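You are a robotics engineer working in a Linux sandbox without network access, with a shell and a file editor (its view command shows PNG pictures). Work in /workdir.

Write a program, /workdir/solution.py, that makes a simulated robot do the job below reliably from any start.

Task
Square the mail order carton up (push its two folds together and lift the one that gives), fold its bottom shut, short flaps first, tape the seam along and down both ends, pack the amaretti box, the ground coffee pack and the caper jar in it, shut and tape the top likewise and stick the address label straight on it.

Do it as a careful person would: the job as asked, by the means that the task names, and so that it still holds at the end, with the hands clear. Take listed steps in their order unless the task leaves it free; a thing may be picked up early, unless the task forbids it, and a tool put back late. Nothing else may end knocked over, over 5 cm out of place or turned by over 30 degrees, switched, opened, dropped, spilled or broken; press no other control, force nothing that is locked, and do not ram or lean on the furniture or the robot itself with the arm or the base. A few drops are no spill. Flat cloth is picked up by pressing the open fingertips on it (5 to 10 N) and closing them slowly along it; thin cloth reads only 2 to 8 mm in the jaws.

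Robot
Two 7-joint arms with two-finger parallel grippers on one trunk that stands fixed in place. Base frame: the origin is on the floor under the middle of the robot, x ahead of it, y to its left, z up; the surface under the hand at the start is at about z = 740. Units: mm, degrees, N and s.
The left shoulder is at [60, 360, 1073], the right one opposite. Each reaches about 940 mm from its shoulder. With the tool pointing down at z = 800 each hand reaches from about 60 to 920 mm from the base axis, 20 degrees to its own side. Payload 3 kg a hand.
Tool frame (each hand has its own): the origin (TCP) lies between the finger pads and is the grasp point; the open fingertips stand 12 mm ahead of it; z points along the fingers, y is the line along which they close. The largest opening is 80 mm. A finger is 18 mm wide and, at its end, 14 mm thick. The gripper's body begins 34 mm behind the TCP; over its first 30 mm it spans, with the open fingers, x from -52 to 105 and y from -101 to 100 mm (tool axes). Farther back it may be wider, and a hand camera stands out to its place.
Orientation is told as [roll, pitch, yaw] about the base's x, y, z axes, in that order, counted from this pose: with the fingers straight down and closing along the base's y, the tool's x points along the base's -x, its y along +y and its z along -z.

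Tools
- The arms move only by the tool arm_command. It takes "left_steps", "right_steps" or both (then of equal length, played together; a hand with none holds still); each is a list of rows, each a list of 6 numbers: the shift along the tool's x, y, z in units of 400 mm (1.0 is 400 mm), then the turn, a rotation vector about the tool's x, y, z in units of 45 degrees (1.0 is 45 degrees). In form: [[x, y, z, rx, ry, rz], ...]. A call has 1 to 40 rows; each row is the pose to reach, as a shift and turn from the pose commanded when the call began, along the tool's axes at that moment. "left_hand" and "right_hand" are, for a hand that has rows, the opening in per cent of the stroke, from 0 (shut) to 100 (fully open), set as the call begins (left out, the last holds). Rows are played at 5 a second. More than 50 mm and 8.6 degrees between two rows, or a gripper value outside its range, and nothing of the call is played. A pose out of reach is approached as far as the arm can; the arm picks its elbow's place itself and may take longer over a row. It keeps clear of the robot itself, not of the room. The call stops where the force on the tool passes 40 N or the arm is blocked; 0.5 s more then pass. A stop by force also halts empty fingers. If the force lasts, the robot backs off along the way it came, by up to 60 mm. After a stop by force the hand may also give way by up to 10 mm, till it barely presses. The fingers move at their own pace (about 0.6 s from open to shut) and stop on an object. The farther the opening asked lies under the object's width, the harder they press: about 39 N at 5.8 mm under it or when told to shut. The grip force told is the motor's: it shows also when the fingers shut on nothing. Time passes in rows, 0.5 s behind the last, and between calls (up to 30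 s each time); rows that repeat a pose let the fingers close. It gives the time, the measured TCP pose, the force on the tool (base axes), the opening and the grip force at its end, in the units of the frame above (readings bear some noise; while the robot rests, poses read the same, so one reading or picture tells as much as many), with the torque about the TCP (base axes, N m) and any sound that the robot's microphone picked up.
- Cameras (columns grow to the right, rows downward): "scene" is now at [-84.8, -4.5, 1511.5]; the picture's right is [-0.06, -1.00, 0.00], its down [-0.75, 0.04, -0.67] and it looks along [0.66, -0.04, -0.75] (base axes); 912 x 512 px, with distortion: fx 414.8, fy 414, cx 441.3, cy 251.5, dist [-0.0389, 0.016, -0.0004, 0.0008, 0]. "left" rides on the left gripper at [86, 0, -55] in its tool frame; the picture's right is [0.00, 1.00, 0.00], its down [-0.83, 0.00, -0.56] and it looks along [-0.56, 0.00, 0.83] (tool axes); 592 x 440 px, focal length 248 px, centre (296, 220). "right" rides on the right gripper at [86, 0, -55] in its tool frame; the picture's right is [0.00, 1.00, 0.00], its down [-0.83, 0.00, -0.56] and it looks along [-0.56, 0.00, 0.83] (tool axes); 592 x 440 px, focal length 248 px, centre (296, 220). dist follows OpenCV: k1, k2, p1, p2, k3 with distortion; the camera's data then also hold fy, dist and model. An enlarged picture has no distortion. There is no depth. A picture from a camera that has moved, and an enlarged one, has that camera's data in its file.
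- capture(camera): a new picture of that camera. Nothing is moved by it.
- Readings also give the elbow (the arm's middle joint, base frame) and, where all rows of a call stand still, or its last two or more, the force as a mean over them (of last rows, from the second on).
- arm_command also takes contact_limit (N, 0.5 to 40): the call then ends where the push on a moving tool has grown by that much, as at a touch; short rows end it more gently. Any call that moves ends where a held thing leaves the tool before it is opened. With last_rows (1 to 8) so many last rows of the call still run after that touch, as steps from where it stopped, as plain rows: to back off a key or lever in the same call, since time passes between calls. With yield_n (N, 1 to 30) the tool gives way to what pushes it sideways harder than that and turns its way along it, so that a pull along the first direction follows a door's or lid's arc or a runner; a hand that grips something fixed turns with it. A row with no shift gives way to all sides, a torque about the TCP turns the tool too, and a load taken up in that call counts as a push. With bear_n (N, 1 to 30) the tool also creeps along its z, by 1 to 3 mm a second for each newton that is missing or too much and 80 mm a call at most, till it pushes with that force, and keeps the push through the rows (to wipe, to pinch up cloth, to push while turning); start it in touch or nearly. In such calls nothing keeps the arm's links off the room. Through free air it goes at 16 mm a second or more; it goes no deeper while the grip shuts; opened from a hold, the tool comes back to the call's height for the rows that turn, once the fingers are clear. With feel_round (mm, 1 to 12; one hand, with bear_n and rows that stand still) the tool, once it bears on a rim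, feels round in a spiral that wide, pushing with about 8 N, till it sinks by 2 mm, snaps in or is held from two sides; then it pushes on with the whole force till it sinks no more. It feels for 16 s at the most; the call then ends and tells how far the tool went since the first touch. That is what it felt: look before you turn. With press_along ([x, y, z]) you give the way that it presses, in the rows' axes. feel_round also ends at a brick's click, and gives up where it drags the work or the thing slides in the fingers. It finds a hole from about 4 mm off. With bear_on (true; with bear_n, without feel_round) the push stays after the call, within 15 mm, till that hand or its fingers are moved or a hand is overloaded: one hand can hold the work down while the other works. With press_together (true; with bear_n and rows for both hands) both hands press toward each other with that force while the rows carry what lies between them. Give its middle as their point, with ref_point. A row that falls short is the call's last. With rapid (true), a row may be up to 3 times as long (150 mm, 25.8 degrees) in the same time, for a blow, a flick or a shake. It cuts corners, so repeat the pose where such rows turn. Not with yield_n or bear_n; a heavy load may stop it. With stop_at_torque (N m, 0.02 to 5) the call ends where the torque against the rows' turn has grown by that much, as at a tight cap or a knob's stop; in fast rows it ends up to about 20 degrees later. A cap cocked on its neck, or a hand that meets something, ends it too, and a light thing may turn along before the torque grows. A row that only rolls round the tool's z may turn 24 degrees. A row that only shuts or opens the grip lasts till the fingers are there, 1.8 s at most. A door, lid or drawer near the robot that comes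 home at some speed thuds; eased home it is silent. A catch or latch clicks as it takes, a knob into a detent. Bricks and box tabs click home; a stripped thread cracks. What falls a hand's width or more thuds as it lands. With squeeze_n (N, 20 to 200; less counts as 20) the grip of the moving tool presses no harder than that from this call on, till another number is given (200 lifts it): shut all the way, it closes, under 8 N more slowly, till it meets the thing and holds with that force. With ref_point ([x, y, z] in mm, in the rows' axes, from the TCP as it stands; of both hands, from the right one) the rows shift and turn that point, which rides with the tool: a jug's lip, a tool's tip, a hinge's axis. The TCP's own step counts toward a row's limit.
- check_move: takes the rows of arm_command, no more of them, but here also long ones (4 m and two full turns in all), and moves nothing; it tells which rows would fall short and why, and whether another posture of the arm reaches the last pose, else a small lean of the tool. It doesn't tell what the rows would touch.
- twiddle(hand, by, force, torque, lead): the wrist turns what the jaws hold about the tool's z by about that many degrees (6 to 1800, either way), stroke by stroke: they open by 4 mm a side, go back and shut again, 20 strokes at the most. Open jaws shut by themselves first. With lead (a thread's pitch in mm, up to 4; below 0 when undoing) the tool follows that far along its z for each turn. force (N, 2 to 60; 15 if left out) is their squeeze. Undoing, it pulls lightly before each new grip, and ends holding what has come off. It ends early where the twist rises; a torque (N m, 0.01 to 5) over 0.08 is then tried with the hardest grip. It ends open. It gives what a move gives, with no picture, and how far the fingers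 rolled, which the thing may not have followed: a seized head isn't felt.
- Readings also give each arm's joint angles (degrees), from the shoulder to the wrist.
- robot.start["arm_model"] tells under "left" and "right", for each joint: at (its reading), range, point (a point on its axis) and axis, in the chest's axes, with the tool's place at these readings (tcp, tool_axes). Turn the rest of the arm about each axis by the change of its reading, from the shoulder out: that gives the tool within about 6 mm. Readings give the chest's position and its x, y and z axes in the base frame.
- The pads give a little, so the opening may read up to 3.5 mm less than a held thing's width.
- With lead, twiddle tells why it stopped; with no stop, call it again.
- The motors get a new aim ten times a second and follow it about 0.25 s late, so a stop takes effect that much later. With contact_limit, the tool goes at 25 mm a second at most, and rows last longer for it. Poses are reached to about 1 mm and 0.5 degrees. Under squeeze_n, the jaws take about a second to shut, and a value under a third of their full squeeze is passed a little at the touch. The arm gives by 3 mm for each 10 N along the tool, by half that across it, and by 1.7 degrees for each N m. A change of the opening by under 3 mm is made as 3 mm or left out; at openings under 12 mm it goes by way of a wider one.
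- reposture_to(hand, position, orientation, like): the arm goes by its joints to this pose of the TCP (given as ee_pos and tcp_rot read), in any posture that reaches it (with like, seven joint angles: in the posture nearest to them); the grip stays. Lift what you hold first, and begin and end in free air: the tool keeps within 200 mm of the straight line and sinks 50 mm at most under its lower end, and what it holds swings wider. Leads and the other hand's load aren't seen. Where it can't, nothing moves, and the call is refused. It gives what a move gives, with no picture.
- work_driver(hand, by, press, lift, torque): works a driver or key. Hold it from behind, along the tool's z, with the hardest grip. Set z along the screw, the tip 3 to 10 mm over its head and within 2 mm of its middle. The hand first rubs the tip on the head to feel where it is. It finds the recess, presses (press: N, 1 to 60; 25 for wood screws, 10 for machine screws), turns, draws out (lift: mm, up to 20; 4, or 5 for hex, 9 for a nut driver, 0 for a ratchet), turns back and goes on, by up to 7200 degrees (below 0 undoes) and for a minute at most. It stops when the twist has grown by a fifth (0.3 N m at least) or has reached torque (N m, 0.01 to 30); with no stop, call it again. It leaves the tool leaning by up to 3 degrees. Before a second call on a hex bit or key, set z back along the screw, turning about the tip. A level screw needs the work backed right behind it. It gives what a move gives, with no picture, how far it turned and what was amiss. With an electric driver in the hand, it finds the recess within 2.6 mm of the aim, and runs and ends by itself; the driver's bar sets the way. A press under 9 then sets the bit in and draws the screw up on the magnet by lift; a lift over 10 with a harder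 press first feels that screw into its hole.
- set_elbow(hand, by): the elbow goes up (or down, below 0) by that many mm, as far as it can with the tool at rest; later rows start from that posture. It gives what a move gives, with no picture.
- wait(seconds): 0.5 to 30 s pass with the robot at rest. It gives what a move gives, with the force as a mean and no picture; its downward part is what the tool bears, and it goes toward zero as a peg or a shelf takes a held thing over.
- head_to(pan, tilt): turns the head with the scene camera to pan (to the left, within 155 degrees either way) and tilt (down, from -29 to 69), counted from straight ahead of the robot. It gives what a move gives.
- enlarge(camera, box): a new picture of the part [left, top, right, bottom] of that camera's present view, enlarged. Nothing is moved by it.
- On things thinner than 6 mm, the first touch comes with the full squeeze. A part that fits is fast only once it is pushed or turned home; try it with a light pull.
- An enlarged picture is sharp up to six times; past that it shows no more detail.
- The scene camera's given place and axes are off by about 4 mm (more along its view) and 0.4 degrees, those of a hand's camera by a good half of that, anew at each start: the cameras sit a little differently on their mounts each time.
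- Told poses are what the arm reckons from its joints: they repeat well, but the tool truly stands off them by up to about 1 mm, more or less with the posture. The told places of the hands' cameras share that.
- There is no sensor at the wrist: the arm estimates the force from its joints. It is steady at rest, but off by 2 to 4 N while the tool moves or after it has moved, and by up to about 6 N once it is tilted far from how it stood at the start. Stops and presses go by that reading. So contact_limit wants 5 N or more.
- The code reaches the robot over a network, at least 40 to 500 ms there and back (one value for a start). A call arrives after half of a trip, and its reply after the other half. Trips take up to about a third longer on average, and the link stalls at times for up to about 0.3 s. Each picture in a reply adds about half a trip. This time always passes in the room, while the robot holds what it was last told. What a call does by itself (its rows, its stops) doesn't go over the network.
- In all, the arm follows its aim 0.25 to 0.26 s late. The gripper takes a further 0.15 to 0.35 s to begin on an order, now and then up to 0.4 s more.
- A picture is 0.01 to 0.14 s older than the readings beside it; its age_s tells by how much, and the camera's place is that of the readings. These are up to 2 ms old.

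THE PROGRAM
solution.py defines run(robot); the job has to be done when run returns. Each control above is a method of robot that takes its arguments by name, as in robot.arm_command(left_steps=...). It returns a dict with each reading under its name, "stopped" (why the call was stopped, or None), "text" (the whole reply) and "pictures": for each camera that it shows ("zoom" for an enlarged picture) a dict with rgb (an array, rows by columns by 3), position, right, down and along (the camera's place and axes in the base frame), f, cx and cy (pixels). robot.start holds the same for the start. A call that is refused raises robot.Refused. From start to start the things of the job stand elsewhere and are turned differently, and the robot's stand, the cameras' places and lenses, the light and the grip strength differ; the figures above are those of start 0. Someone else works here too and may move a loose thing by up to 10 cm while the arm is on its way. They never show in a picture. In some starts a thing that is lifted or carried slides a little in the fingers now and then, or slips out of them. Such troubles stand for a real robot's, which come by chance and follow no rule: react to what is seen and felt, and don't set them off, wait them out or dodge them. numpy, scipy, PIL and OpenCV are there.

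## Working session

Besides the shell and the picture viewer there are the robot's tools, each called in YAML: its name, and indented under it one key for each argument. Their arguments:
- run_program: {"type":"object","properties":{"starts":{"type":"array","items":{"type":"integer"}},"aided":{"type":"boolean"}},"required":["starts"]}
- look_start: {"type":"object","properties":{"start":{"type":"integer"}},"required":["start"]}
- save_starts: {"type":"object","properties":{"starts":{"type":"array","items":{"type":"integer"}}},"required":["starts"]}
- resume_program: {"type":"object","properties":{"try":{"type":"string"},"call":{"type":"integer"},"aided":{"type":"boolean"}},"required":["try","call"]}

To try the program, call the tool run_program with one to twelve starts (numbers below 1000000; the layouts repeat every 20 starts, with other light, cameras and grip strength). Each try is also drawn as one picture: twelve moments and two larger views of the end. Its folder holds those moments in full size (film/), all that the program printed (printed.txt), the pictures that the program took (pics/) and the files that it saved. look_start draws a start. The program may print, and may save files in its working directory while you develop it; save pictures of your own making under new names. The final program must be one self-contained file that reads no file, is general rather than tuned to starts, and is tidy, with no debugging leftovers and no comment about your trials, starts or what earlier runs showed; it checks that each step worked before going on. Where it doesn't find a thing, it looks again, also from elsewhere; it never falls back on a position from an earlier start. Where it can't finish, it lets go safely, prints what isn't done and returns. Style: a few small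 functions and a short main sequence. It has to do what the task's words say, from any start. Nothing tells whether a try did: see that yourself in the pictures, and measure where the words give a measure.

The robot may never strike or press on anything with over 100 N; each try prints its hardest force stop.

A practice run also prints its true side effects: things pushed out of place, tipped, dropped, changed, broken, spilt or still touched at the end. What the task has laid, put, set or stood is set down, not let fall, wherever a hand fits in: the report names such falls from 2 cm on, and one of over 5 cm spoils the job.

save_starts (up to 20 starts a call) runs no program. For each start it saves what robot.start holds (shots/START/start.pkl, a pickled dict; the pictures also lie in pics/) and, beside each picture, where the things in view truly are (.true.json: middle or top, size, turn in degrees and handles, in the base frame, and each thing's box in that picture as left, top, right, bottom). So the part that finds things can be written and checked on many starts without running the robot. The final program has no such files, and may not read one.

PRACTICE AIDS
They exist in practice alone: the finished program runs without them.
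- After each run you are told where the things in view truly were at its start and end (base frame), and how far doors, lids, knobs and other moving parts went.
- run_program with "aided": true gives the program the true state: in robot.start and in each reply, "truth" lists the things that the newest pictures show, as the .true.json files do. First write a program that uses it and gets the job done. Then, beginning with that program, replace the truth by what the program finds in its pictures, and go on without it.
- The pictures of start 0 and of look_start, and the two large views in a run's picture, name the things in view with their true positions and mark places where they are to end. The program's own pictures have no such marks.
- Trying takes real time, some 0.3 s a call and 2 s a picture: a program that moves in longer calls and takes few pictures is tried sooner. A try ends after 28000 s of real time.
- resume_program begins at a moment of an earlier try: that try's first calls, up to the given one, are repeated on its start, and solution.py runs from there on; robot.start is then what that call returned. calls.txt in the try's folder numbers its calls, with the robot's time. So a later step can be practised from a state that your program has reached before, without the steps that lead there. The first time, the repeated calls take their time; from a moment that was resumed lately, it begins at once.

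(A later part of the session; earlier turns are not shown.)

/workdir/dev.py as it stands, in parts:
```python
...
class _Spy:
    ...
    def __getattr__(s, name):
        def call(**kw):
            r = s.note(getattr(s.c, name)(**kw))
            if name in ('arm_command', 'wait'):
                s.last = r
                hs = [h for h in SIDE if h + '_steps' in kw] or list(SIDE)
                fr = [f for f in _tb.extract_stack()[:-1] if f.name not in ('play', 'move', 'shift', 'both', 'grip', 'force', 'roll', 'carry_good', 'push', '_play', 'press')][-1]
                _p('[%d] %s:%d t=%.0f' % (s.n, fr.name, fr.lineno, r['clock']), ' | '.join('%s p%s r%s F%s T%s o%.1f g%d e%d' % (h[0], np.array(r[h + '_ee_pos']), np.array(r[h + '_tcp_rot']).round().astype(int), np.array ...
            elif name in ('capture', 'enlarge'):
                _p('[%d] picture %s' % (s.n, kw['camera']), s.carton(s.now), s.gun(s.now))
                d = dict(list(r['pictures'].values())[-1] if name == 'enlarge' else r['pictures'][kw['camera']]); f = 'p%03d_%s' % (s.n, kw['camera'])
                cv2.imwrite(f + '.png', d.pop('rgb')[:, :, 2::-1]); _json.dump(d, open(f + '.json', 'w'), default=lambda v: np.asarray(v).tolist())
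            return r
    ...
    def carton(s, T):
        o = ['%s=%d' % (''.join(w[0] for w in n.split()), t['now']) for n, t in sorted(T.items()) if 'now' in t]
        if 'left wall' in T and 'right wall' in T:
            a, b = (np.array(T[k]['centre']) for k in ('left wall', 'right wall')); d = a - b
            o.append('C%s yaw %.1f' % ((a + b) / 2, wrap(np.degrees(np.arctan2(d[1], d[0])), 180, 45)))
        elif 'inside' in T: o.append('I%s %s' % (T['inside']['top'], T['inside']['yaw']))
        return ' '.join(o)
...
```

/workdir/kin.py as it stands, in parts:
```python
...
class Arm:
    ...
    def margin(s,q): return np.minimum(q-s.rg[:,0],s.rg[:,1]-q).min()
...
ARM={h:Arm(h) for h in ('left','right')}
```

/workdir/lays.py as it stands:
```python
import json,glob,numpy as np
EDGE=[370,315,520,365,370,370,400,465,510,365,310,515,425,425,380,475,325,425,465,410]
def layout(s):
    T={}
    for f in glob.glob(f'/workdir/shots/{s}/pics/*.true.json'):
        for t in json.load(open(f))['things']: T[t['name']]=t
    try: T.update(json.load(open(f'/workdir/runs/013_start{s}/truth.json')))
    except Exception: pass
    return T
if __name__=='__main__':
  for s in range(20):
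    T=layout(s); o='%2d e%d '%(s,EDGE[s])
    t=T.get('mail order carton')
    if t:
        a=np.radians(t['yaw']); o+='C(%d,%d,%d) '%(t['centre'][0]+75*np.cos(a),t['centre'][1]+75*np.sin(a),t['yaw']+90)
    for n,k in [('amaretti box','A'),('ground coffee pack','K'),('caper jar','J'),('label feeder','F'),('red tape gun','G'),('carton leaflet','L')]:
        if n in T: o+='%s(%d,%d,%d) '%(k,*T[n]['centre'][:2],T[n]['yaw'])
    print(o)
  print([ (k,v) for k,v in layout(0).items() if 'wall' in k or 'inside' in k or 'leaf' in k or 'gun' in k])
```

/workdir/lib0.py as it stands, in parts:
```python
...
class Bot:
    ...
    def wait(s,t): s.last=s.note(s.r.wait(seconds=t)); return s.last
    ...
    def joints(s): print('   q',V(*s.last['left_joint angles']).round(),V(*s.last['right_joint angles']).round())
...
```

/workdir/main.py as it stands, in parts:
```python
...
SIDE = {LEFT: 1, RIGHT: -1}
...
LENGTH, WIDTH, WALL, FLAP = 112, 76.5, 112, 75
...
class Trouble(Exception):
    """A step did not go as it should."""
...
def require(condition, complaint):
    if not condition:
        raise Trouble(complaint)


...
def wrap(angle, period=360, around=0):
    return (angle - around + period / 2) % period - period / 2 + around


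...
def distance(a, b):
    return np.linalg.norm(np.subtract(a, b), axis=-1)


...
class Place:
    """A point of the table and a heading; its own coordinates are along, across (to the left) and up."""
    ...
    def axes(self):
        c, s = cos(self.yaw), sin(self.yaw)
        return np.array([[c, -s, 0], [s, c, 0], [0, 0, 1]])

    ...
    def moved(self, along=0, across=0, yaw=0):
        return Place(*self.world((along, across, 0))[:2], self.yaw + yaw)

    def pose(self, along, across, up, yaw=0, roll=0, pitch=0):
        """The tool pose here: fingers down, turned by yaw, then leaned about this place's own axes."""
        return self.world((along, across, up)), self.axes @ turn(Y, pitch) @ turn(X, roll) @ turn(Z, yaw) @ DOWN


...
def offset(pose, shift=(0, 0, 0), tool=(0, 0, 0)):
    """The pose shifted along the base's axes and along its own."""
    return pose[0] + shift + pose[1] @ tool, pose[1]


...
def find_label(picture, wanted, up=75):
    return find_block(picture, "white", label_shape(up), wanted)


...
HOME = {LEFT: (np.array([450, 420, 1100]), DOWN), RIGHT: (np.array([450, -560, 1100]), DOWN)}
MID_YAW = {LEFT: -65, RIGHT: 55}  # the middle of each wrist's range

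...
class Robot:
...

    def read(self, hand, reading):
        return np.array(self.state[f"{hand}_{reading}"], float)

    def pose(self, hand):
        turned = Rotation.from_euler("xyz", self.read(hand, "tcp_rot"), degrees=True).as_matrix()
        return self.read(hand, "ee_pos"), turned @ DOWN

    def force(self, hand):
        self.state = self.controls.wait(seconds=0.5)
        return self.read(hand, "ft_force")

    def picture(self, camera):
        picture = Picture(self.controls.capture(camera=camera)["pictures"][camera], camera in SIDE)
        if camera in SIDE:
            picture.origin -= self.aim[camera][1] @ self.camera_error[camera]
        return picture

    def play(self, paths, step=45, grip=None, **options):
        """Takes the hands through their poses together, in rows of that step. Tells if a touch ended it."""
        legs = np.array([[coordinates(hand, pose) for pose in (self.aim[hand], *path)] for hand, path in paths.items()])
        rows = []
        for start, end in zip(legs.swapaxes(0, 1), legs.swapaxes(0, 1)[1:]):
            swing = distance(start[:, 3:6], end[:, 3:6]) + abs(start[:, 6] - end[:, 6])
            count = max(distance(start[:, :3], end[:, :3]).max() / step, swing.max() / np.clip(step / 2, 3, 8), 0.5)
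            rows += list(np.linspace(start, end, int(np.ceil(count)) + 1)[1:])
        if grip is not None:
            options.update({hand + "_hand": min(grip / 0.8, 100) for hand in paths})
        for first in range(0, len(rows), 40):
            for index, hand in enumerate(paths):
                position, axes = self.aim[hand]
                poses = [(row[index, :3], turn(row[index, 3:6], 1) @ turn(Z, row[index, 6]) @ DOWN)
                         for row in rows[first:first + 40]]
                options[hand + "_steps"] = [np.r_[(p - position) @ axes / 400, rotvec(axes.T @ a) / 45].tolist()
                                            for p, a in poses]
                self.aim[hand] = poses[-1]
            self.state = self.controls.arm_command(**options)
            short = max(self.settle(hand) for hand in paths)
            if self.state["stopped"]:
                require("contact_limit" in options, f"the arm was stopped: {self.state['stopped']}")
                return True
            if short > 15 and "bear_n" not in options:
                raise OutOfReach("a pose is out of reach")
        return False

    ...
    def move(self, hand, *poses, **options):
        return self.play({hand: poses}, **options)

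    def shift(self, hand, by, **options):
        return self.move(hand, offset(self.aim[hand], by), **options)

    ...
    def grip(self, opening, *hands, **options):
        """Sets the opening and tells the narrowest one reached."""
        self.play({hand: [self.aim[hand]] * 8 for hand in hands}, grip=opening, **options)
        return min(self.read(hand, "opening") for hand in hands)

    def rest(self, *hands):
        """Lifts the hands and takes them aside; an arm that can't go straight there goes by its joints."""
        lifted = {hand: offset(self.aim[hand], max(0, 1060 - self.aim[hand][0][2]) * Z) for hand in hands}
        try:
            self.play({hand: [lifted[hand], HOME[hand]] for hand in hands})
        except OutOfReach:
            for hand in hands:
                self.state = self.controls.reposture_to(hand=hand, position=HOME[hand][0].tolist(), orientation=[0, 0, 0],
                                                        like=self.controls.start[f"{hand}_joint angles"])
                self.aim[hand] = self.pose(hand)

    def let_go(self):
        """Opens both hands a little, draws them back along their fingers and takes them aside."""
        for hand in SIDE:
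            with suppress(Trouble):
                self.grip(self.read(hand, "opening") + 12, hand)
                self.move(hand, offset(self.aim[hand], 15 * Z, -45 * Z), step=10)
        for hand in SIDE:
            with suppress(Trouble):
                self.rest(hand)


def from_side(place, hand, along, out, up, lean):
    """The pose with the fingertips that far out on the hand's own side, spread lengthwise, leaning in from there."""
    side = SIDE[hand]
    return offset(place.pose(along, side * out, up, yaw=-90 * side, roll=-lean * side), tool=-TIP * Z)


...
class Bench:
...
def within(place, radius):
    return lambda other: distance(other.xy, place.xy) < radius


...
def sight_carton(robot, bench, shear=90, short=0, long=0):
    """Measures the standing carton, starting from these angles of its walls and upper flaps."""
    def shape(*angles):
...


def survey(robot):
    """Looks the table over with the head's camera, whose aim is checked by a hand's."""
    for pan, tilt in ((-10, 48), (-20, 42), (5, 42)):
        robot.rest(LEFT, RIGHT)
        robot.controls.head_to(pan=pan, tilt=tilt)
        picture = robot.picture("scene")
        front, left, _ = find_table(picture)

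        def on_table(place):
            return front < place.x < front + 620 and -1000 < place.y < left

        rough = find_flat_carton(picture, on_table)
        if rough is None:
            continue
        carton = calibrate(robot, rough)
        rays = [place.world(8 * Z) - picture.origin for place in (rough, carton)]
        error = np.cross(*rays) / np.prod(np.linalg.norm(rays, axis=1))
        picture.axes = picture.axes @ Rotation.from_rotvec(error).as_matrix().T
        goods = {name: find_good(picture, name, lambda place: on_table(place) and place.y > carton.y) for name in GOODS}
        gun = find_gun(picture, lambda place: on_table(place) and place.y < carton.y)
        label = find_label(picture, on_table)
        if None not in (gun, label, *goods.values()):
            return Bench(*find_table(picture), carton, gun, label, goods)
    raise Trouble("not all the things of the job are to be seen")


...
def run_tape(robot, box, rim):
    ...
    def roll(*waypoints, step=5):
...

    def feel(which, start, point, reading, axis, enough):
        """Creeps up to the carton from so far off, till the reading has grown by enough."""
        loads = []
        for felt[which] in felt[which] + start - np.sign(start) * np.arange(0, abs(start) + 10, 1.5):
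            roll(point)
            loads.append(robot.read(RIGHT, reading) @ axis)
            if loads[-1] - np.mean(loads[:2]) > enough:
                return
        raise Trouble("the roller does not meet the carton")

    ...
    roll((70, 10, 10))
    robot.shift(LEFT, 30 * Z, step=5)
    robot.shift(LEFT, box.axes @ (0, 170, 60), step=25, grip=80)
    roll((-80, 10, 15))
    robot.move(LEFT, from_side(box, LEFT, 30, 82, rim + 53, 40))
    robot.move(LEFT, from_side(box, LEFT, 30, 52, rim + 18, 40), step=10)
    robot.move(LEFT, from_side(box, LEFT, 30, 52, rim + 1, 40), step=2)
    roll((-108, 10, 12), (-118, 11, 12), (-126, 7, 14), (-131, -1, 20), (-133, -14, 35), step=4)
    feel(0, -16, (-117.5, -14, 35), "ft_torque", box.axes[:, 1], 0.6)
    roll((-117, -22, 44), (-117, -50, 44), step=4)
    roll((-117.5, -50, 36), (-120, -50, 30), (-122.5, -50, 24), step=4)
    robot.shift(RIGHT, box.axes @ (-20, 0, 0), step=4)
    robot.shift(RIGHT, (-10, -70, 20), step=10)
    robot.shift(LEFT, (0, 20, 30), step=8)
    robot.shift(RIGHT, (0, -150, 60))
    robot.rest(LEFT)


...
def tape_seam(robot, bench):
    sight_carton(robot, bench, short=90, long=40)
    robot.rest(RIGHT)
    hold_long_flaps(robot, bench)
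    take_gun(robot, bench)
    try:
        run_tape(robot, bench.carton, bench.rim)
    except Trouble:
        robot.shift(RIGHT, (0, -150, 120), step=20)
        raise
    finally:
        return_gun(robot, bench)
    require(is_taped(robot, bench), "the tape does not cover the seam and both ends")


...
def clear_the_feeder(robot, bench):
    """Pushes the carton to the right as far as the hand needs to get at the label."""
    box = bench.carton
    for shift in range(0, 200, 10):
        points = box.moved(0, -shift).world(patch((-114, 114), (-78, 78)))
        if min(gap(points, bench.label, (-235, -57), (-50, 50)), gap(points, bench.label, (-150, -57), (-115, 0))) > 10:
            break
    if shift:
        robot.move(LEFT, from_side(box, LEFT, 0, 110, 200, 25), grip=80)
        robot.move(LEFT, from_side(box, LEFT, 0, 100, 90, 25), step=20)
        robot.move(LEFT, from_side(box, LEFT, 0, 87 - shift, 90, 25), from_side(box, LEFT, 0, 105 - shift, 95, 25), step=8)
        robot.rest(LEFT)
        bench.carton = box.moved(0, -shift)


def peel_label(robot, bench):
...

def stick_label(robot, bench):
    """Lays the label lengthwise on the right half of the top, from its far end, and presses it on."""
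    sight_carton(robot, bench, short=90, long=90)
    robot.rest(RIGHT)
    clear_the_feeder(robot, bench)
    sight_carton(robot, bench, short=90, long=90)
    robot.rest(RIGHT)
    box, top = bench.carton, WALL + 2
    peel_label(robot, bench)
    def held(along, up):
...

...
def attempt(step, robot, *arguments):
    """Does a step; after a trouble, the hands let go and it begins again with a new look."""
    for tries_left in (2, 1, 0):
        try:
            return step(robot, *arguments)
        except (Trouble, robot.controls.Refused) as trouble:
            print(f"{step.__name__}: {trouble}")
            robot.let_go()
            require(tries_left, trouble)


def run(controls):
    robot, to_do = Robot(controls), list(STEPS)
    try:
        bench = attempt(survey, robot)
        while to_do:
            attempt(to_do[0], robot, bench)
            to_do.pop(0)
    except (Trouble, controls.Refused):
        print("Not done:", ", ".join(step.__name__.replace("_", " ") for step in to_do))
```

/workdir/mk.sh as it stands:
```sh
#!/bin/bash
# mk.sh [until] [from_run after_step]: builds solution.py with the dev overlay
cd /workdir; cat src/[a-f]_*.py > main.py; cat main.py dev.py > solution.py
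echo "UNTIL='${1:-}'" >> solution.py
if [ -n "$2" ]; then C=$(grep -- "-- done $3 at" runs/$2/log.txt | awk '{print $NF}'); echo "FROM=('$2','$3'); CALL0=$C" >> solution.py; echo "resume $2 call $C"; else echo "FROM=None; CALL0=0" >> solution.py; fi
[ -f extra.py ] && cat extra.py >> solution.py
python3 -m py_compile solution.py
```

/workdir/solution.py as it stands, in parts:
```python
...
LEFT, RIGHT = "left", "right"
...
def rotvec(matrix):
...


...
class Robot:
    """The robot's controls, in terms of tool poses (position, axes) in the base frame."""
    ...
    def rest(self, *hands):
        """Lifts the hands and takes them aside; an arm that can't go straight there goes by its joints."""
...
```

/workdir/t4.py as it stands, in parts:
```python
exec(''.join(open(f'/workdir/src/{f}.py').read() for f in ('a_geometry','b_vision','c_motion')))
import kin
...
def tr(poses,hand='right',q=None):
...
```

```bash
cd /workdir && cat > t5.py <<'EOF'
exec(open('t4.py').read().split("if __name__")[0])
from lays import *
SP={0:(545,-180),1:(485,-235),2:(620,-115),3:(535,-185),4:(515,-195),5:(545,-180),6:(545,-180),7:(570,-160),8:(615,-115),9:(545,-180),10:(535,-185),11:(615,-120),12:(545,-180),13:(545,-180),14:(505,-210),15:(580,-150),16:(530,-185),17:(515,-225),18:(570,-160),19:(545,-180)}
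for s in range(20):
    T=layout(s); t=T['address label']; L=Place(*t['centre'][:2],t['yaw']+90); box=Place(*SP[s],np.clip((630-SP[s][0])/9,0,10)); o='%2d L(%d,%d,%d) x%d'%(s,L.x,L.y,L.yaw,box.x)
    for h in SIDE:
        y=-90*SIDE[h]; pin=lambda l,u: L.pose(l,0,u,yaw=y,pitch=-55); held=lambda l,u: box.pose(l-6,-36,114+u,yaw=y,pitch=-40)
        r=tr([HOME[h],box.pose(-60,60*SIDE[h],320,yaw=y),pin(-125,260),pin(-55,77),pin(-85,250),held(0,135),held(-39,28),held(-85,50),box.pose(-85,-36,260,yaw=y)],h)
        A=kin.ARM[h]; f=lambda rr:'e%3d m%3d q4 %3d q5 %4d q6 %3d'%(max(x[1] for x in rr),min(A.margin(x[0]) for x in rr),min(x[0][3] for x in rr),max((x[0][4] for x in rr),key=abs),min(x[0][5] for x in rr))
        o+=' | %s %s; %s'%(h[0],f(r[2:5]),f(r[5:]))
    print(o)
EOF
python3 t5.py | tail -20
```

```text
 0 L(725,44,-10) x545 | l e  0 m 22 q4 106 q5 -142 q6  15; e  0 m 56 q4  80 q5  -67 q6  52 | r e  0 m 52 q4  94 q5  -98 q6  41; e  0 m  7 q4 141 q5 -157 q6  -2
 1 L(597,54,-14) x485 | l e  0 m 15 q4 131 q5 -149 q6  16; e  0 m 50 q4  73 q5  -72 q6  64 | r e  0 m 53 q4 111 q5 -103 q6  61; e  9 m  1 q4 148 q5 -163 q6  -6
 2 L(803,166,-2) x620 | l e  0 m 20 q4  98 q5 -144 q6   9; e  0 m 61 q4  85 q5  -73 q6  37 | r e  0 m 28 q4  54 q5  -66 q6  31; e  0 m 36 q4 129 q5 -118 q6   8
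 3 L(682,86,11) x535 | l e  0 m 41 q4 117 q5 -114 q6  35; e  0 m 57 q4  80 q5  -64 q6  52 | r e  0 m 40 q4 101 q5 -124 q6  27; e  0 m  4 q4 143 q5 -160 q6  -3
 4 L(675,28,-22) x515 | l e  0 m  5 q4 115 q5 -159 q6   9; e  0 m 52 q4  80 q5  -77 q6  63 | r e  0 m 54 q4  99 q5  -92 q6  56; e189 m  1 q4 118 q5 -163 q6 -32
 5 L(693,202,-13) x545 | l e 49 m  1 q4 124 q5 -163 q6   8; e  0 m 45 q4  78 q5  -89 q6  69 | r e  0 m 35 q4  64 q5  -77 q6  53; e  0 m  6 q4 141 q5 -158 q6  -2
 6 L(755,39,-6) x545 | l e  0 m 32 q4  99 q5 -132 q6  16; e  0 m 57 q4  80 q5  -63 q6  50 | r e  0 m 50 q4  90 q5 -100 q6  34; e  0 m  7 q4 141 q5 -157 q6  -2
 7 L(791,-21,9) x570 | l e  0 m 45 q4  84 q5  -88 q6  27; e  0 m 59 q4  82 q5  -60 q6  42 | r e  0 m 33 q4  88 q5 -131 q6  11; e  0 m 20 q4 137 q5 -144 q6   1
 8 L(829,116,-14) x615 | l e 15 m  1 q4 100 q5  -49 q6 -32; e  0 m 49 q4  87 q5   14 q6  16 | r e  0 m 24 q4  47 q5  -62 q6  42; e  0 m 35 q4 130 q5 -119 q6   8
 9 L(665,150,0) x545 | l e  0 m 22 q4 126 q5 -142 q6  20; e  0 m 55 q4  79 q5  -71 q6  55 | r e  0 m 50 q4  91 q5 -100 q6  42; e  0 m  7 q4 141 q5 -157 q6  -2
10 L(673,139,33) x535 | l e  0 m 49 q4 115 q5  -90 q6  47; e  0 m 57 q4  80 q5  -63 q6  51 | r e  9 m  1 q4 106 q5  -17 q6 -32; e 64 m  1 q4 147 q5   34 q6 -32
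11 L(896,-59,2) x615 | l e  0 m 22 q4  46 q5  -61 q6  21; e  0 m 61 q4  86 q5  -61 q6  30 | r e  0 m 31 q4  67 q5  -75 q6  -1; e  0 m 35 q4 129 q5 -122 q6   7
12 L(792,17,-23) x545 | l e 16 m  1 q4 100 q5  -49 q6 -32; e  0 m 44 q4  80 q5   19 q6  32 | r e  0 m 42 q4  77 q5  -78 q6  45; e  0 m  6 q4 141 q5 -158 q6  -2
13 L(751,91,-17) x545 | l e  0 m  7 q4 105 q5 -157 q6   6; e  0 m 51 q4  78 q5  -80 q6  62 | r e  0 m 42 q4  76 q5  -81 q6  47; e  0 m  6 q4 141 q5 -158 q6  -2
14 L(638,88,0) x505 | l e  0 m 31 q4 126 q5 -133 q6  26; e  0 m 54 q4  78 q5  -68 q6  58 | r e  0 m 51 q4 107 q5 -113 q6  44; e180 m  1 q4 121 q5 -163 q6 -32
15 L(787,11,7) x580 | l e  0 m 49 q4  89 q5  -97 q6  24; e  0 m 60 q4  83 q5  -61 q6  40 | r e  0 m 44 q4  86 q5 -120 q6  14; e  0 m 25 q4 135 q5 -139 q6   3
16 L(640,144,-20) x530 | l e 55 m  1 q4 130 q5 -163 q6   9; e  0 m 45 q4  79 q5  -88 q6  70 | r e  0 m 45 q4  83 q5  -82 q6  61; e  0 m  3 q4 143 q5 -161 q6  -3
17 L(602,64,-30) x515 | l e197 m  1 q4 144 q5  -24 q6 -32; e  0 m 25 q4  69 q5   46 q6  43 | r e  0 m 52 q4  97 q5  -83 q6  69; e183 m  1 q4 120 q5 -163 q6 -32
18 L(789,-13,25) x570 | l e  0 m 42 q4  77 q5  -70 q6  43; e  0 m 59 q4  82 q5  -60 q6  42 | r e  1 m  1 q4 102 q5   11 q6 -32; e356 m  1 q4 101 q5  137 q6 -32
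19 L(733,-4,-20) x545 | l e  0 m 14 q4  99 q5 -150 q6   7; e  0 m 55 q4  79 q5  -71 q6  55 | r e  0 m 52 q4  95 q5  -92 q6  46; e  0 m  8 q4 141 q5 -156 q6  -2
```

```bash
cd /workdir && cat > t6.py <<'EOF'
exec(open('t5.py').read().split("for s in range")[0])
A=kin.ARM['right']
import functools
P0=(np.array([520,-380,1060.]),Place(0,0).pose(0,0,0,yaw=90,pitch=-30)[1])
for seed in ([-60,30,60,130,-90,40,0],[60,-40,-100,130,-40,50,0],[-70,60,70,130,-60,50,0],[100,-50,-120,130,-60,50,-30]):
    q,e,P=A.ik(*P0,seed,60,0); print(q.round(),round(e),P[3].round(),P[4].round())
def go(seed,null):
  q0=A.ik(*P0,seed,60,0)[0]; ik=kin.Arm.ik; A.ik=lambda p,R,q,it: ik(A,p,R,q,it,null)
  for s in range(20):
    T=layout(s); t=T['address label']; L=Place(*t['centre'][:2],t['yaw']+90); box=Place(*SP[s],np.clip((630-SP[s][0])/9,0,10)); o='%2d L(%d,%d,%d) x%d'%(s,L.x,L.y,L.yaw,box.x)
    y=90; pin=lambda l,u: L.pose(l,0,u,yaw=y,pitch=-55); held=lambda l,u: box.pose(l-6,-36,114+u,yaw=y,pitch=-40)
    r=tr([P0,P0,pin(-125,260),pin(-55,77),pin(-85,250),held(0,135),held(-39,28),held(-85,50),box.pose(-85,-36,260,yaw=y)],'right',q0)
    f=lambda rr:'e%3d m%3d q4 %3d q5 %4d q6 %3d ez %d ey %d'%(max(x[1] for x in rr),min(A.margin(x[0]) for x in rr),min(x[0][3] for x in rr),max((x[0][4] for x in rr),key=abs),min(x[0][5] for x in rr),min(x[2][2] for x in rr),min(x[2][1] for x in rr))
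    print(o,' | %s; %s'%(f(r[2:5]),f(r[5:])))
  del A.ik
import sys
if len(sys.argv)>1: go(eval(sys.argv[1]),float(sys.argv[2]))
EOF
python3 t6.py | tail -4
```

```text
[-126.   45.  121.  152.  -64.   38.  -48.] 0 [   5. -557. 1328.] [ 359. -438. 1206.]
[ 54. -45. -59. 152. -65.  38. -48.] 0 [   5. -559. 1326.] [ 360. -439. 1206.]
[-117.   56.  116.  151.  -74.   49.  -44.] 0 [  15. -609. 1279.] [ 364. -444. 1209.]
[ 55. -46. -60. 152. -65.  39. -48.] 0 [   6. -562. 1324.] [ 360. -439. 1207.]
```

```bash
cd /workdir && python3 t6.py "[70,-65,-70,150,-80,55,-40]" 0.02 | tail -20
```

```text
 0 L(725,44,-10) x545  | e 43 m  1 q4 100 q5 -145 q6  78 ez 1068 ey -379; e  0 m 11 q4 141 q5 -131 q6  57 ez 1159 ey -657
 1 L(597,54,-14) x485  | e  0 m 45 q4 114 q5  -54 q6  17 ez 1217 ey -179; e  0 m  4 q4 156 q5 -136 q6  29 ez 1295 ey -593
 2 L(803,166,-2) x620  | e294 m  1 q4  76 q5 -154 q6  75 ez 1019 ey -373; e145 m 23 q4 124 q5 -128 q6  70 ez 1139 ey -598
 3 L(682,86,11) x535  | e 14 m  1 q4 107 q5 -144 q6  54 ez 1124 ey -413; e  0 m 11 q4 144 q5 -130 q6  46 ez 1228 ey -625
 4 L(675,28,-22) x515  | e106 m  1 q4 104 q5 -145 q6  98 ez 1046 ey -375; e  0 m  5 q4 147 q5 -134 q6  60 ez 1121 ey -677
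 5 L(693,202,-13) x545  | e370 m  1 q4  88 q5 -153 q6 100 ez 1021 ey -373; e261 m 11 q4 141 q5 -132 q6  59 ez 1139 ey -664
 6 L(755,39,-6) x545  | e 34 m  1 q4  96 q5 -144 q6  69 ez 1077 ey -390; e  0 m 12 q4 142 q5 -131 q6  53 ez 1182 ey -647
 7 L(791,-21,9) x570  | e  0 m  7 q4  97 q5 -143 q6  47 ez 1125 ey -456; e  0 m 19 q4 138 q5 -126 q6  42 ez 1271 ey -563
 8 L(829,116,-14) x615  | e306 m  1 q4  73 q5 -153 q6  84 ez 1021 ey -373; e156 m 20 q4 125 q5 -129 q6  71 ez 1129 ey -604
 9 L(665,150,0) x545  | e140 m  1 q4 100 q5 -156 q6  86 ez 1016 ey -373; e  2 m 11 q4 141 q5 -132 q6  60 ez 1136 ey -665
10 L(673,139,33) x535  | e  3 m  1 q4 100 q5 -149 q6  39 ez 1102 ey -436; e  0 m 12 q4 145 q5 -130 q6  39 ez 1264 ey -595
11 L(896,-59,2) x615  | e  5 m  1 q4  73 q5 -138 q6  43 ez 1074 ey -435; e  0 m 28 q4 127 q5 -122 q6  52 ez 1244 ey -544
12 L(792,17,-23) x545  | e134 m  1 q4  83 q5 -152 q6  92 ez 1018 ey -373; e  0 m 10 q4 141 q5 -133 q6  62 ez 1122 ey -669
13 L(751,91,-17) x545  | e208 m  1 q4  86 q5 -153 q6  94 ez 1019 ey -373; e 57 m 11 q4 141 q5 -133 q6  61 ez 1126 ey -668
14 L(638,88,0) x505  | e 35 m  1 q4 112 q5 -145 q6  68 ez 1088 ey -386; e  0 m  4 q4 150 q5 -133 q6  52 ez 1168 ey -665
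15 L(787,11,7) x580  | e  0 m  2 q4  94 q5 -141 q6  50 ez 1125 ey -425; e  0 m 21 q4 135 q5 -125 q6  45 ez 1264 ey -562
16 L(640,144,-20) x530  | e313 m  1 q4  97 q5 -151 q6 111 ez 1020 ey -373; e174 m  8 q4 144 q5 -133 q6  60 ez 1128 ey -671
17 L(602,64,-30) x515  | e  0 m 41 q4 102 q5  -32 q6  37 ez 1193 ey -119; e  0 m 10 q4 151 q5 -135 q6  26 ez 1306 ey -571
18 L(789,-13,25) x570  | e  0 m 14 q4  94 q5 -147 q6  32 ez 1082 ey -512; e  0 m 19 q4 138 q5 -126 q6  43 ez 1269 ey -566
19 L(733,-4,-20) x545  | e 48 m  1 q4  99 q5 -140 q6  85 ez 1079 ey -378; e  0 m 11 q4 141 q5 -132 q6  57 ez 1155 ey -659
```

```bash
cd /workdir; cat chk2.py; grep -h -m3 -A3 "check_move" runs/050*/printed.txt runs/044*/printed.txt | head; head -c 900 runs/050*/printed.txt; ls runs/050*
```

```text
import json,re,sys,glob,collections
d=json.load(open(glob.glob('runs/%s*/chk.json'%sys.argv[1])[0]))
ex=collections.Counter(re.sub(r'[-\d.]+','#',v)[:160] for v in d.values())
for k,n in ex.most_common(6): print(n,repr(k))
print([v for v in d.values() if len(v)>200][0][:900])
reached scan call 383
clock 46.0 real 109 s
after_scan.pkl
calls.txt
chk.json
film
film.png
log.txt
pics
printed.txt
solution.py
truth.json
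```

```bash
cd /workdir && python3 chk2.py 050; tail -25 runs/050*/solution.py
```

```text
287 'every row is in reach'
8 'right hand would fall short: row # (row #: the arm is stretched; short by # mm and # degrees; another posture of the arm reaches the last pose)'
7 'left hand would fall short: row #, #, # (row #: the arm is stretched; short by # mm and # degrees; another posture of the arm reaches the last pose)'
7 'left hand would fall short: row #, #, #, #, # (row #: the arm is stretched; short by # mm and # degrees; another posture of the arm reaches the last pose)'
6 'right hand would fall short: row #, #, #, # (row #: the arm is stretched; short by # mm and # degrees; another posture of the arm reaches the last pose)'
5 'right hand would fall short: row #, # (row #: the arm is stretched; short by # mm and # degrees; another posture of the arm reaches the last pose)'
left hand would fall short: row 2, 3, 4, 5, 6, 7 (row 2: the arm is stretched; short by 109.0 mm and 0.0 degrees; no clear posture reaches the last pose from here; it does with the tool turned by [-17.0, -24.0, 6.0] degrees about the base axes)
            S[nm] = {h: [from_side(box, h, -sg * SIDE[h] * (e + 54), o, z, 18) for e, z, o in [(135, 313, 120), (135, 293, 3), (130, 225, 3), (70, 214, 3), (92, 146, 3), (130, 150, 3), (62, 96, 3)]] for h in SIDE}
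        S['long'] = {h: [from_side(box, h, 0, o, z, 40) for o, z in [(140, 310), (100, 245), (32, 192), (175, 130), (80, 170), (32, 117)]] for h in SIDE}
        for rim in (187, 112):
            def gun(along, up, tilt, across=0):
                return offset(box.pose(along, across, rim + 2 + up, yaw=-90, roll=90, pitch=-tilt), tool=(181, 34, 0))
            hold, hold2 = box.pose(-70, 0, rim + 11), from_side(box, LEFT, 30, 52, rim + 1, 40)
            up = box.pose(-70, 170, rim + 100)
            S['tape%d' % rim] = {RIGHT: [gun(*p) for p in [(100,90,30,-250),(150,10,10,-150),(145,-45,0),(119,-45,0),(110,10,10),(70,10,10),(70,10,10),(-80,10,15),(-80,10,15),(-118,-9,15),(-117,-25,44),(-117,-50,44),(-122,-50,24),(-150,-30,24,-70)]],
                                 LEFT: [box.pose(-70, 0, rim + 130)] + [hold] * 5 + [up, up] + [hold2] * 6}
        o = Place(0, 0)
        def Q(h, g, hs, axes, a):
            t = box.axes @ turn(Y, a)
            return box.world((0, 0, hs[0] * cos(a) + hs[1] * sin(a) + 12)) + t @ (g[0], SIDE[h] * 92, g[1]), t @ axes
        S['turn'] = {h: [from_side(box, h, -68, 170, 290, 40)] + [Q(h, (-68, 75), (94.7, 114), from_side(o, h, 0, 0, 0, 82)[1], a) for a in (0, 45, 90)]
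                     + [Q(h, (-15.5, 68), (114, 94.7), turn(Y, -90) @ from_side(o, h, 0, 0, 0, 78)[1] @ turn(Z, 180), a) for a in (0, 45, 90)] for h in SIDE}
        S['pack'] = {LEFT: [box.pose(52, 15, 230), box.pose(60, 15, 77), box.pose(3, -41, 230, -90), box.pose(3, -41, 69, -90), box.pose(-40, 15, 230, -179), box.pose(-57, 15, 77, -179), box.pose(0, 76, 263, -179)]}
        S['label'] = {RIGHT: [box.pose(-60, -60, 320, yaw=90)] + [box.pose(a - 6, -36, 114 + u, yaw=90, pitch=-40) for a, u in ((0, 135), (-39, 28), (-85, 50), (-130, 150))]}
        return S
    out = {}
    for yaw in (0, 10, 20):
        for x in (490, 520, 550, 600, 650):
            for y in (-100, -160, -220):
                for n, paths in stages(Place(x, y, yaw)).items(): out['%s %d %d %d' % (n, yaw, x, y)] = chk(paths)
    _json.dump(out, open('chk.json', 'w'))
STEPS = (make_room, scan)
```

```bash
cd /workdir && grep -n -A14 "def scan" runs/050*/solution.py | head -20; python3 - <<'EOF' > /tmp/L.txt
from lays import *
print([ (layout(s)['address label']['centre'][:2]+[layout(s)['address label']['yaw']+90]) for s in range(20)])
EOF
cat > extra.py <<EOF
LABELS = $(tail -1 /tmp/L.txt)
SP={0:(545,-180),1:(485,-235),2:(620,-115),3:(535,-185),4:(515,-195),5:(545,-180),6:(545,-180),7:(570,-160),8:(615,-115),9:(545,-180),10:(535,-185),11:(615,-120),12:(545,-180),13:(545,-180),14:(505,-210),15:(580,-150),16:(530,-185),17:(515,-225),18:(570,-160),19:(545,-180)}
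def run(controls):
    import re
    robot = Robot(controls); robot.rest(LEFT, RIGHT)
    def chk(hand, poses):
        p0, a0 = robot.aim[hand]
        rows = [np.r_[(p - p0) @ a0 / 400, rotvec(a0.T @ a) / 45].tolist() for p, a in poses]
        try: t = controls.check_move(**{hand + '_steps': rows})['text']
        except controls.Refused as e: t = 'REF ' + str(e)
        return 'ok' if t.startswith('every') else re.sub(r'.*fall short: row | mm and.*', '', t)[:70]
    for s, l in enumerate(LABELS):
        L = Place(*l); box = Place(*SP[s], np.clip((630 - SP[s][0]) / 9, 0, 10)); o = []
        for pitch in (40, 24):
            pin = lambda l, u: L.pose(l, 0, u, yaw=90, pitch=-55); held = lambda l, u: box.pose(l - 6, -36, 114 + u, yaw=90, pitch=-pitch)
            o.append(chk(RIGHT, [box.pose(-60, -60, 320, yaw=90), pin(-125, 260), pin(-115, 150), pin(-55, 77), pin(-85, 250), held(0, 135), held(-39, 28), held(-85, 50), box.pose(-85, -60, 260, yaw=90)]))
        print(s, o)
EOF
./mk.sh
```

```text
1174:def scan(robot, bench):
1175-    robot.rest(LEFT, RIGHT)
1176-    def chk(paths):
1177-        kw = {}
1178-        for h, poses in paths.items():
1179-            p0, a0 = robot.aim[h]
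1180-            kw[h + '_steps'] = [np.r_[(p - p0) @ a0 / 400, rotvec(a0.T @ a) / 45].tolist() for p, a in poses]
1181-        try: return robot.controls.check_move(**kw)['text'].split('clock:')[0]
1182-        except Exception as e: return 'REFUSED ' + str(e)
1183-    def stages(box):
1184-        S = {}
1185-        for nm, sg in (('short', 1), ('shortx', -1)):
1186-            S[nm] = {h: [from_side(box, h, -sg * SIDE[h] * (e + 54), o, z, 18) for e, z, o in [(135, 313, 120), (135, 293, 3), (130, 225, 3), (70, 214, 3), (92, 146, 3), (130, 150, 3), (62, 96, 3)]] for h in SIDE}
1187-        S['long'] = {h: [from_side(box, h, 0, o, z, 40) for o, z in [(140, 310), (100, 245), (32, 192), (175, 130), (80, 170), (32, 117)]] for h in SIDE}
1188-        for rim in (187, 112):
```

run_program:
  starts: [0]
  aided: true

```text
start 0: the program ran to its end; ended at 4 s after 41 calls; force stops 0; side effects: none; picture: runs/059_start0/film.png
truly, at the start (base frame, mm): amaretti box middle [455.0, 7.0, 765.0], turned 80.0 degrees; mail order carton inside top [608.0, -127.0, 818.0], turned -147.0 degrees; ground coffee pack middle [563.0, 95.0, 762.0], turned -106.0 degrees; caper jar middle [456.0, 168.0, 770.0], turned 99.0 degrees; address label middle [725.0, 44.0, 815.0], turned -100.0 degrees; label feeder middle [751.0, 40.0, 777.0], turned -100.0 degrees; mail order carton back top flap middle [561.0, -329.0, 751.0], turned to 0.0 degrees (shut 90.0, open 0.0); mail order carton back wall middle [510.0, -251.0, 751.0], turned to 178.0 degrees (shut 90.0, open 0.0); mail order carton left bottom flap middle [615.0, -74.0, 748.0], turned to 0.0 degrees (shut 90.0, open 0.0); mail order carton front top flap middle [687.0, -247.0, 742.0], turned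 to 0.0 degrees (shut 90.0, open 0.0); mail order carton right wall middle [480.0, -271.0, 744.0], turned to 2.0 degrees (shut 90.0, open 0.0); mail order carton left top flap middle [714.0, -224.0, 748.0], turned to 0.0 degrees (shut 90.0, open 0.0); mail order carton left wall middle [664.0, -149.0, 748.0], turned to 2.0 degrees (shut 90.0, open 0.0); mail order carton front bottom flap middle [583.0, -90.0, 742.0], turned to 0.0 degrees (shut 90.0, open 0.0); mail order carton back bottom flap middle [458.0, -173.0, 751.0], turned to 0.0 degrees (shut 90.0, open 0.0); red tape gun middle [632.0, -575.0, 769.0], turned 22.0 degrees
truly, at the end (base frame, mm): amaretti box middle [455.0, 7.0, 765.0], turned 80.0 degrees; mail order carton inside top [608.0, -127.0, 818.0], turned -147.0 degrees; ground coffee pack middle [563.0, 95.0, 762.0], turned -106.0 degrees; caper jar middle [456.0, 168.0, 770.0], turned 99.0 degrees; address label middle [725.0, 44.0, 815.0], turned -100.0 degrees; red tape gun middle [632.0, -575.0, 769.0], turned 22.0 degrees; mail order carton right top flap middle [530.0, -346.0, 744.0], turned to -0.0 degrees (shut 90.0, open 0.0); mail order carton back top flap middle [561.0, -329.0, 751.0], turned to 0.0 degrees (shut 90.0, open 0.0)
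truly, parts that move: mail order carton back top flap turns from 90 (shut) to 0 (open) degrees: 0 at the start, 0 to 0 on the way, 0 at the end; mail order carton back wall turns from 90 (shut) to 0 (open) degrees: 178 at the start, 178 to 178 on the way, 178 at the end; mail order carton left bottom flap turns from 90 (shut) to 0 (open) degrees: 0 at the start, 0 to 0 on the way, 0 at the end; mail order carton front top flap turns from 90 (shut) to 0 (open) degrees: 0 at the start, 0 to 0 on the way, 0 at the end; mail order carton right wall turns from 90 (shut) to 0 (open) degrees: 2 at the start, 2 to 2 on the way, 2 at the end; mail order carton left top flap turns from 90 (shut) to 0 (open) degrees: 0 at the start, 0 to 0 on the way, 0 at the end; mail order carton left wall turns from 90 (shut) to 0 (open) degrees: 2 at the start, 2 to 2 on the way, 2 at the end; mail order carton front bottom flap turns from 90 (shut) to 0 (open) degrees: 0 at the start, 0 to 0 on the way, 0 at the end
0 ['ok', 'ok']
1 ['ok', 'ok']
2 ['ok', 'ok']
3 ['ok', 'ok']
4 ['ok', 'ok']
5 ['ok', 'ok']
6 ['9 (row 9: joint 5, 6 at its end (1 is at the shoulder); short by 39.0', 'ok']
7 ['ok', 'ok']
8 ['ok', 'ok']
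9 ['ok', 'ok']
10 ['ok', 'ok']
11 ['ok', 'ok']
12 ['ok', 'ok']
13 ['ok', 'ok']
14 ['ok', 'ok']
15 ['ok', 'ok']
16 ['ok', 'ok']
17 ['ok', 'ok']
18 ['ok', 'ok']
19 ['ok', 'ok']
```

```bash
cd /workdir && rm extra.py && cat > ed.py <<'EOF'
V, M, P, E, F, G = ['/workdir/src/%s.py' % n for n in ('b_vision', 'c_motion', 'd_plan', 'e_steps', 'f_main', 'a_geometry')]
def sub(f, a, b, n=1):
    s = open(f).read(); assert s.count(a) == n, (s.count(a), a); open(f, 'w').write(s.replace(a, b))
def cut(f, a, b, new):
    s = open(f).read(); i = s.index(a); j = s.index(b, i + 1) if b else len(s); open(f, 'w').write(s[:i] + new + s[j:])
EOF
python3 - <<'EOF'
from ed import *
sub(M, '''MID_YAW =''', '''EASY_POSTURE = [0, -20, 0, 135, 0, 65, 10]  # joint angles with the elbow up
MID_YAW =''')
sub(M, '''    def read(self, hand, reading):''', '''    def call(self, control, **arguments):
        try:
            self.state = {**self.state, **getattr(self.controls, control)(**arguments)}
        except self.controls.Refused as refusal:
            raise Trouble(f"{control} was refused: {refusal}") from refusal

    def read(self, hand, reading):''')
sub(M, '''        self.state = self.controls.wait(seconds=0.5)''', '''        self.call("wait", seconds=0.5)''')
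sub(M, '''            self.state = self.controls.arm_command(**options)''', '''            self.call("arm_command", **options)''')
cut(M, '    def rest(self', '    def let_go(', '''    def rest(self, *hands):
        """Lifts the hands and takes them aside. An arm that falls short, or ends twisted, goes by its joints."""
        lifted = {hand: offset(self.aim[hand], max(0, 1060 - self.aim[hand][0][2]) * Z) for hand in hands}
        with suppress(OutOfReach):
            self.play({hand: [lifted[hand], HOME[hand]] for hand in hands})
        for hand in hands:
            if distance(self.aim[hand][0], HOME[hand][0]) > 10 or max(abs(self.read(hand, "joint angles")[[2, 4]])) > 30:
                self.call("reposture_to", hand=hand, position=HOME[hand][0].tolist(), orientation=[0, 0, 0], like=EASY_POSTURE)
                self.aim[hand] = self.pose(hand)

''')
sub(P, 'robot.controls.head_to(pan=pan, tilt=tilt)', 'robot.call("head_to", pan=pan, tilt=tilt)')
sub(F, 'except (Trouble, robot.controls.Refused) as trouble', 'except Trouble as trouble')
sub(F, 'except (Trouble, controls.Refused):', 'except Trouble:')
sub(E, 'if loads[-1] - np.mean(loads[:2]) > enough:', 'if loads[-1] - min(loads) > enough:')
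sub(E, '''    feel(0, -16, (-117.5, -14, 35), "ft_torque", box.axes[:, 1], 0.6)
    roll((-117, -22, 44), (-117, -50, 44), step=4)
''', '''    feel(0, -13, (-120, -14, 35), "ft_torque", box.axes[:, 1], 0.27)
    roll((-118, -16, 40), (-117.5, -23, 47), (-117, -38, 47), (-117, -50, 42), step=4)
''')
cut(E, 'def stick_label(', None, '''def lay_label(robot, box):
    """Lays the label lengthwise on the right half of the top, from its far end, and presses it on."""
    top = WALL + 2

    def held(along, up):
        return box.pose(along, -36, top + up, yaw=90, pitch=-30)

    def press(along):
        robot.move(LEFT, from_side(box, LEFT, along, -31, top + 25, 35), step=20)
        robot.move(LEFT, from_side(box, LEFT, along, -31, top + 2, 35), step=3)

    robot.move(RIGHT, held(10, 140), step=25)
    robot.move(RIGHT, held(10, 103), held(2, 92), held(-12, 77), held(-26, 58), held(-35, 42), held(-40, 30), step=4)
    robot.move(LEFT, from_side(box, LEFT, 45, 180, 260, 35), from_side(box, LEFT, 45, 60, 190, 35), grip=0)
    press(40)
    robot.grip(16, RIGHT)
    robot.move(RIGHT, held(-56, 30), step=3)
    with suppress(OutOfReach):
        robot.move(RIGHT, held(-85, 55), step=8)
        robot.move(RIGHT, box.pose(-85, -90, 270, yaw=90), step=25)
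    robot.rest(RIGHT)
    for along in (0, -40):
        robot.shift(LEFT, 25 * Z, step=8)
        press(along)
    robot.shift(LEFT, 25 * Z, step=8)
    robot.rest(LEFT)


def label_on_carton(robot, box):
    robot.move(RIGHT, box.pose(0, -36, 330))
    return find_label(robot.picture(RIGHT), within(box, 90), WALL + 4)


def stick_label(robot, bench):
    if label_on_carton(robot, bench.carton) is None:
        clear_the_feeder(robot, bench)
        peel_label(robot, bench)
        lay_label(robot, bench.carton)
    label = label_on_carton(robot, bench.carton)
    robot.rest(RIGHT)
    require(label is not None and abs(wrap(label.yaw - bench.carton.yaw, 180)) < 8, "the label is not straight on the carton")
''')
sub(E, '''    """Pushes the carton to the right as far as the hand needs to get at the label."""
    box = bench.carton
''', '''    """Pushes the carton to the right as far as the hand needs to get at the label."""
    sight_carton(robot, bench, short=90, long=90)
    box = bench.carton
''')
sub(E, '''    if shift:
        robot.move(LEFT''', '''    if shift:
        robot.rest(RIGHT)
        robot.move(LEFT''')
sub(E, '''        bench.carton = box.moved(0, -shift)
''', '''        bench.carton = box.moved(0, -shift)
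        sight_carton(robot, bench, short=90, long=90)
''')
sub('dev.py', "if name in ('arm_command', 'wait'):", "if name in ('arm_command', 'wait', 'reposture_to'):")
sub('dev.py', "if h + '_steps' in kw] or", "if h + '_steps' in kw or h == kw.get('hand')] or")
sub('dev.py', "('play', 'move',", "('call', 'play', 'move',")
sub('dev.py', "(s.n, fr.name, fr.lineno,", "(s.n, fr.name + '-REPOSTURE' * (name == 'reposture_to'), fr.lineno,")
sub('dev.py', "r[h + '_elbow'][2]) for h in hs),", "r[h + '_elbow'][2]) for h in hs), np.round(r[hs[0] + '_joint angles']).astype(int) if fr.name == 'rest' else '',")
EOF
./mk.sh "" 058_start0 fold_top
```

```text
resume 058_start0 call 303
```

resume_program:
  try: "058_start0"
  call: 303
  aided: true

```text
start 0: the program ran to its end; ended at 1082 s after 190 calls; force stops 1, the hardest at 42 N; side effects: amaretti box was let fall 2 cm into its place; ground coffee pack was let fall 3 cm into its place; picture: runs/060_start0/film.png
truly, at the start (base frame, mm): amaretti box middle [455.0, 7.0, 765.0], turned 80.0 degrees; mail order carton inside top [608.0, -127.0, 818.0], turned -147.0 degrees; ground coffee pack middle [563.0, 95.0, 762.0], turned -106.0 degrees; caper jar middle [456.0, 168.0, 770.0], turned 99.0 degrees; address label middle [725.0, 44.0, 815.0], turned -100.0 degrees; label feeder middle [751.0, 40.0, 777.0], turned -100.0 degrees; mail order carton back top flap middle [561.0, -329.0, 751.0], turned to 0.0 degrees (shut 90.0, open 0.0); mail order carton back wall middle [510.0, -251.0, 751.0], turned to 178.0 degrees (shut 90.0, open 0.0); mail order carton left bottom flap middle [615.0, -74.0, 748.0], turned to 0.0 degrees (shut 90.0, open 0.0); mail order carton front top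 flap middle [687.0, -247.0, 742.0], turned to 0.0 degrees (shut 90.0, open 0.0); mail order carton right wall middle [480.0, -271.0, 744.0], turned to 2.0 degrees (shut 90.0, open 0.0); mail order carton left top flap middle [714.0, -224.0, 748.0], turned to 0.0 degrees (shut 90.0, open 0.0); mail order carton left wall middle [664.0, -149.0, 748.0], turned to 2.0 degrees (shut 90.0, open 0.0); mail order carton front bottom flap middle [583.0, -90.0, 742.0], turned to 0.0 degrees (shut 90.0, open 0.0); mail order carton back bottom flap middle [458.0, -173.0, 751.0], turned to 0.0 degrees (shut 90.0, open 0.0); red tape gun middle [632.0, -575.0, 769.0], turned 22.0 degrees
truly, at the end (base frame, mm): mail order carton middle [527.0, -87.0, 797.0], turned 10.0 degrees; amaretti box middle [488.0, -160.0, 772.0], turned 10.0 degrees; ground coffee pack middle [598.0, -137.0, 770.0], turned 9.0 degrees; caper jar middle [556.0, -210.0, 773.0], turned 70.0 degrees; address label middle [725.0, 44.0, 815.0], turned -100.0 degrees; red tape gun middle [628.0, -569.0, 769.0], turned 22.0 degrees; mail order carton back top flap middle [554.0, -200.0, 853.0], turned to 90.2 degrees (shut 90.0, open 0.0)
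truly, parts that move: mail order carton back top flap turns from 90 (shut) to 0 (open) degrees: 0 at the start, -105 to 90.3 on the way, 90.2 at the end; mail order carton back wall turns from 90 (shut) to 0 (open) degrees: 178 at the start, 92.5 to 178 on the way, 92.5 at the end; mail order carton left bottom flap turns from 90 (shut) to 0 (open) degrees: 0 at the start, 0 to 99.4 on the way, 89.7 at the end; mail order carton front top flap turns from 90 (shut) to 0 (open) degrees: 0 at the start, -104.8 to 90.3 on the way, 90.3 at the end; mail order carton right wall turns from 90 (shut) to 0 (open) degrees: 2 at the start, 2 to 87.5 on the way, 87.5 at the end; mail order carton left top flap turns from 90 (shut) to 0 (open) degrees: 0 at the start, -1.4 to 110.2 on the way, 90 at the end; mail order carton left wall turns from 90 (shut) to 0 (open) degrees: 2 at the start, 2 to 87.5 on the way, 87.5 at the end; mail order carton front bottom flap turns from 90 (shut) to 0 (open) degrees: 0 at the start, 0 to 90.5 on the way, 90 at the end
tape_top: the arm was stopped: stopped in row 19 (right hand): the force on the tool passed its limit at 42 N (the readings are from after the stop); the commanded pose is now the measured one
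tape_top: a pose is out of reach
tape_top: a pose is out of reach
FAILED in tape_top call 492 Trouble(OutOfReach('a pose is out of reach'))
clock 1081.8 real 623 s
```

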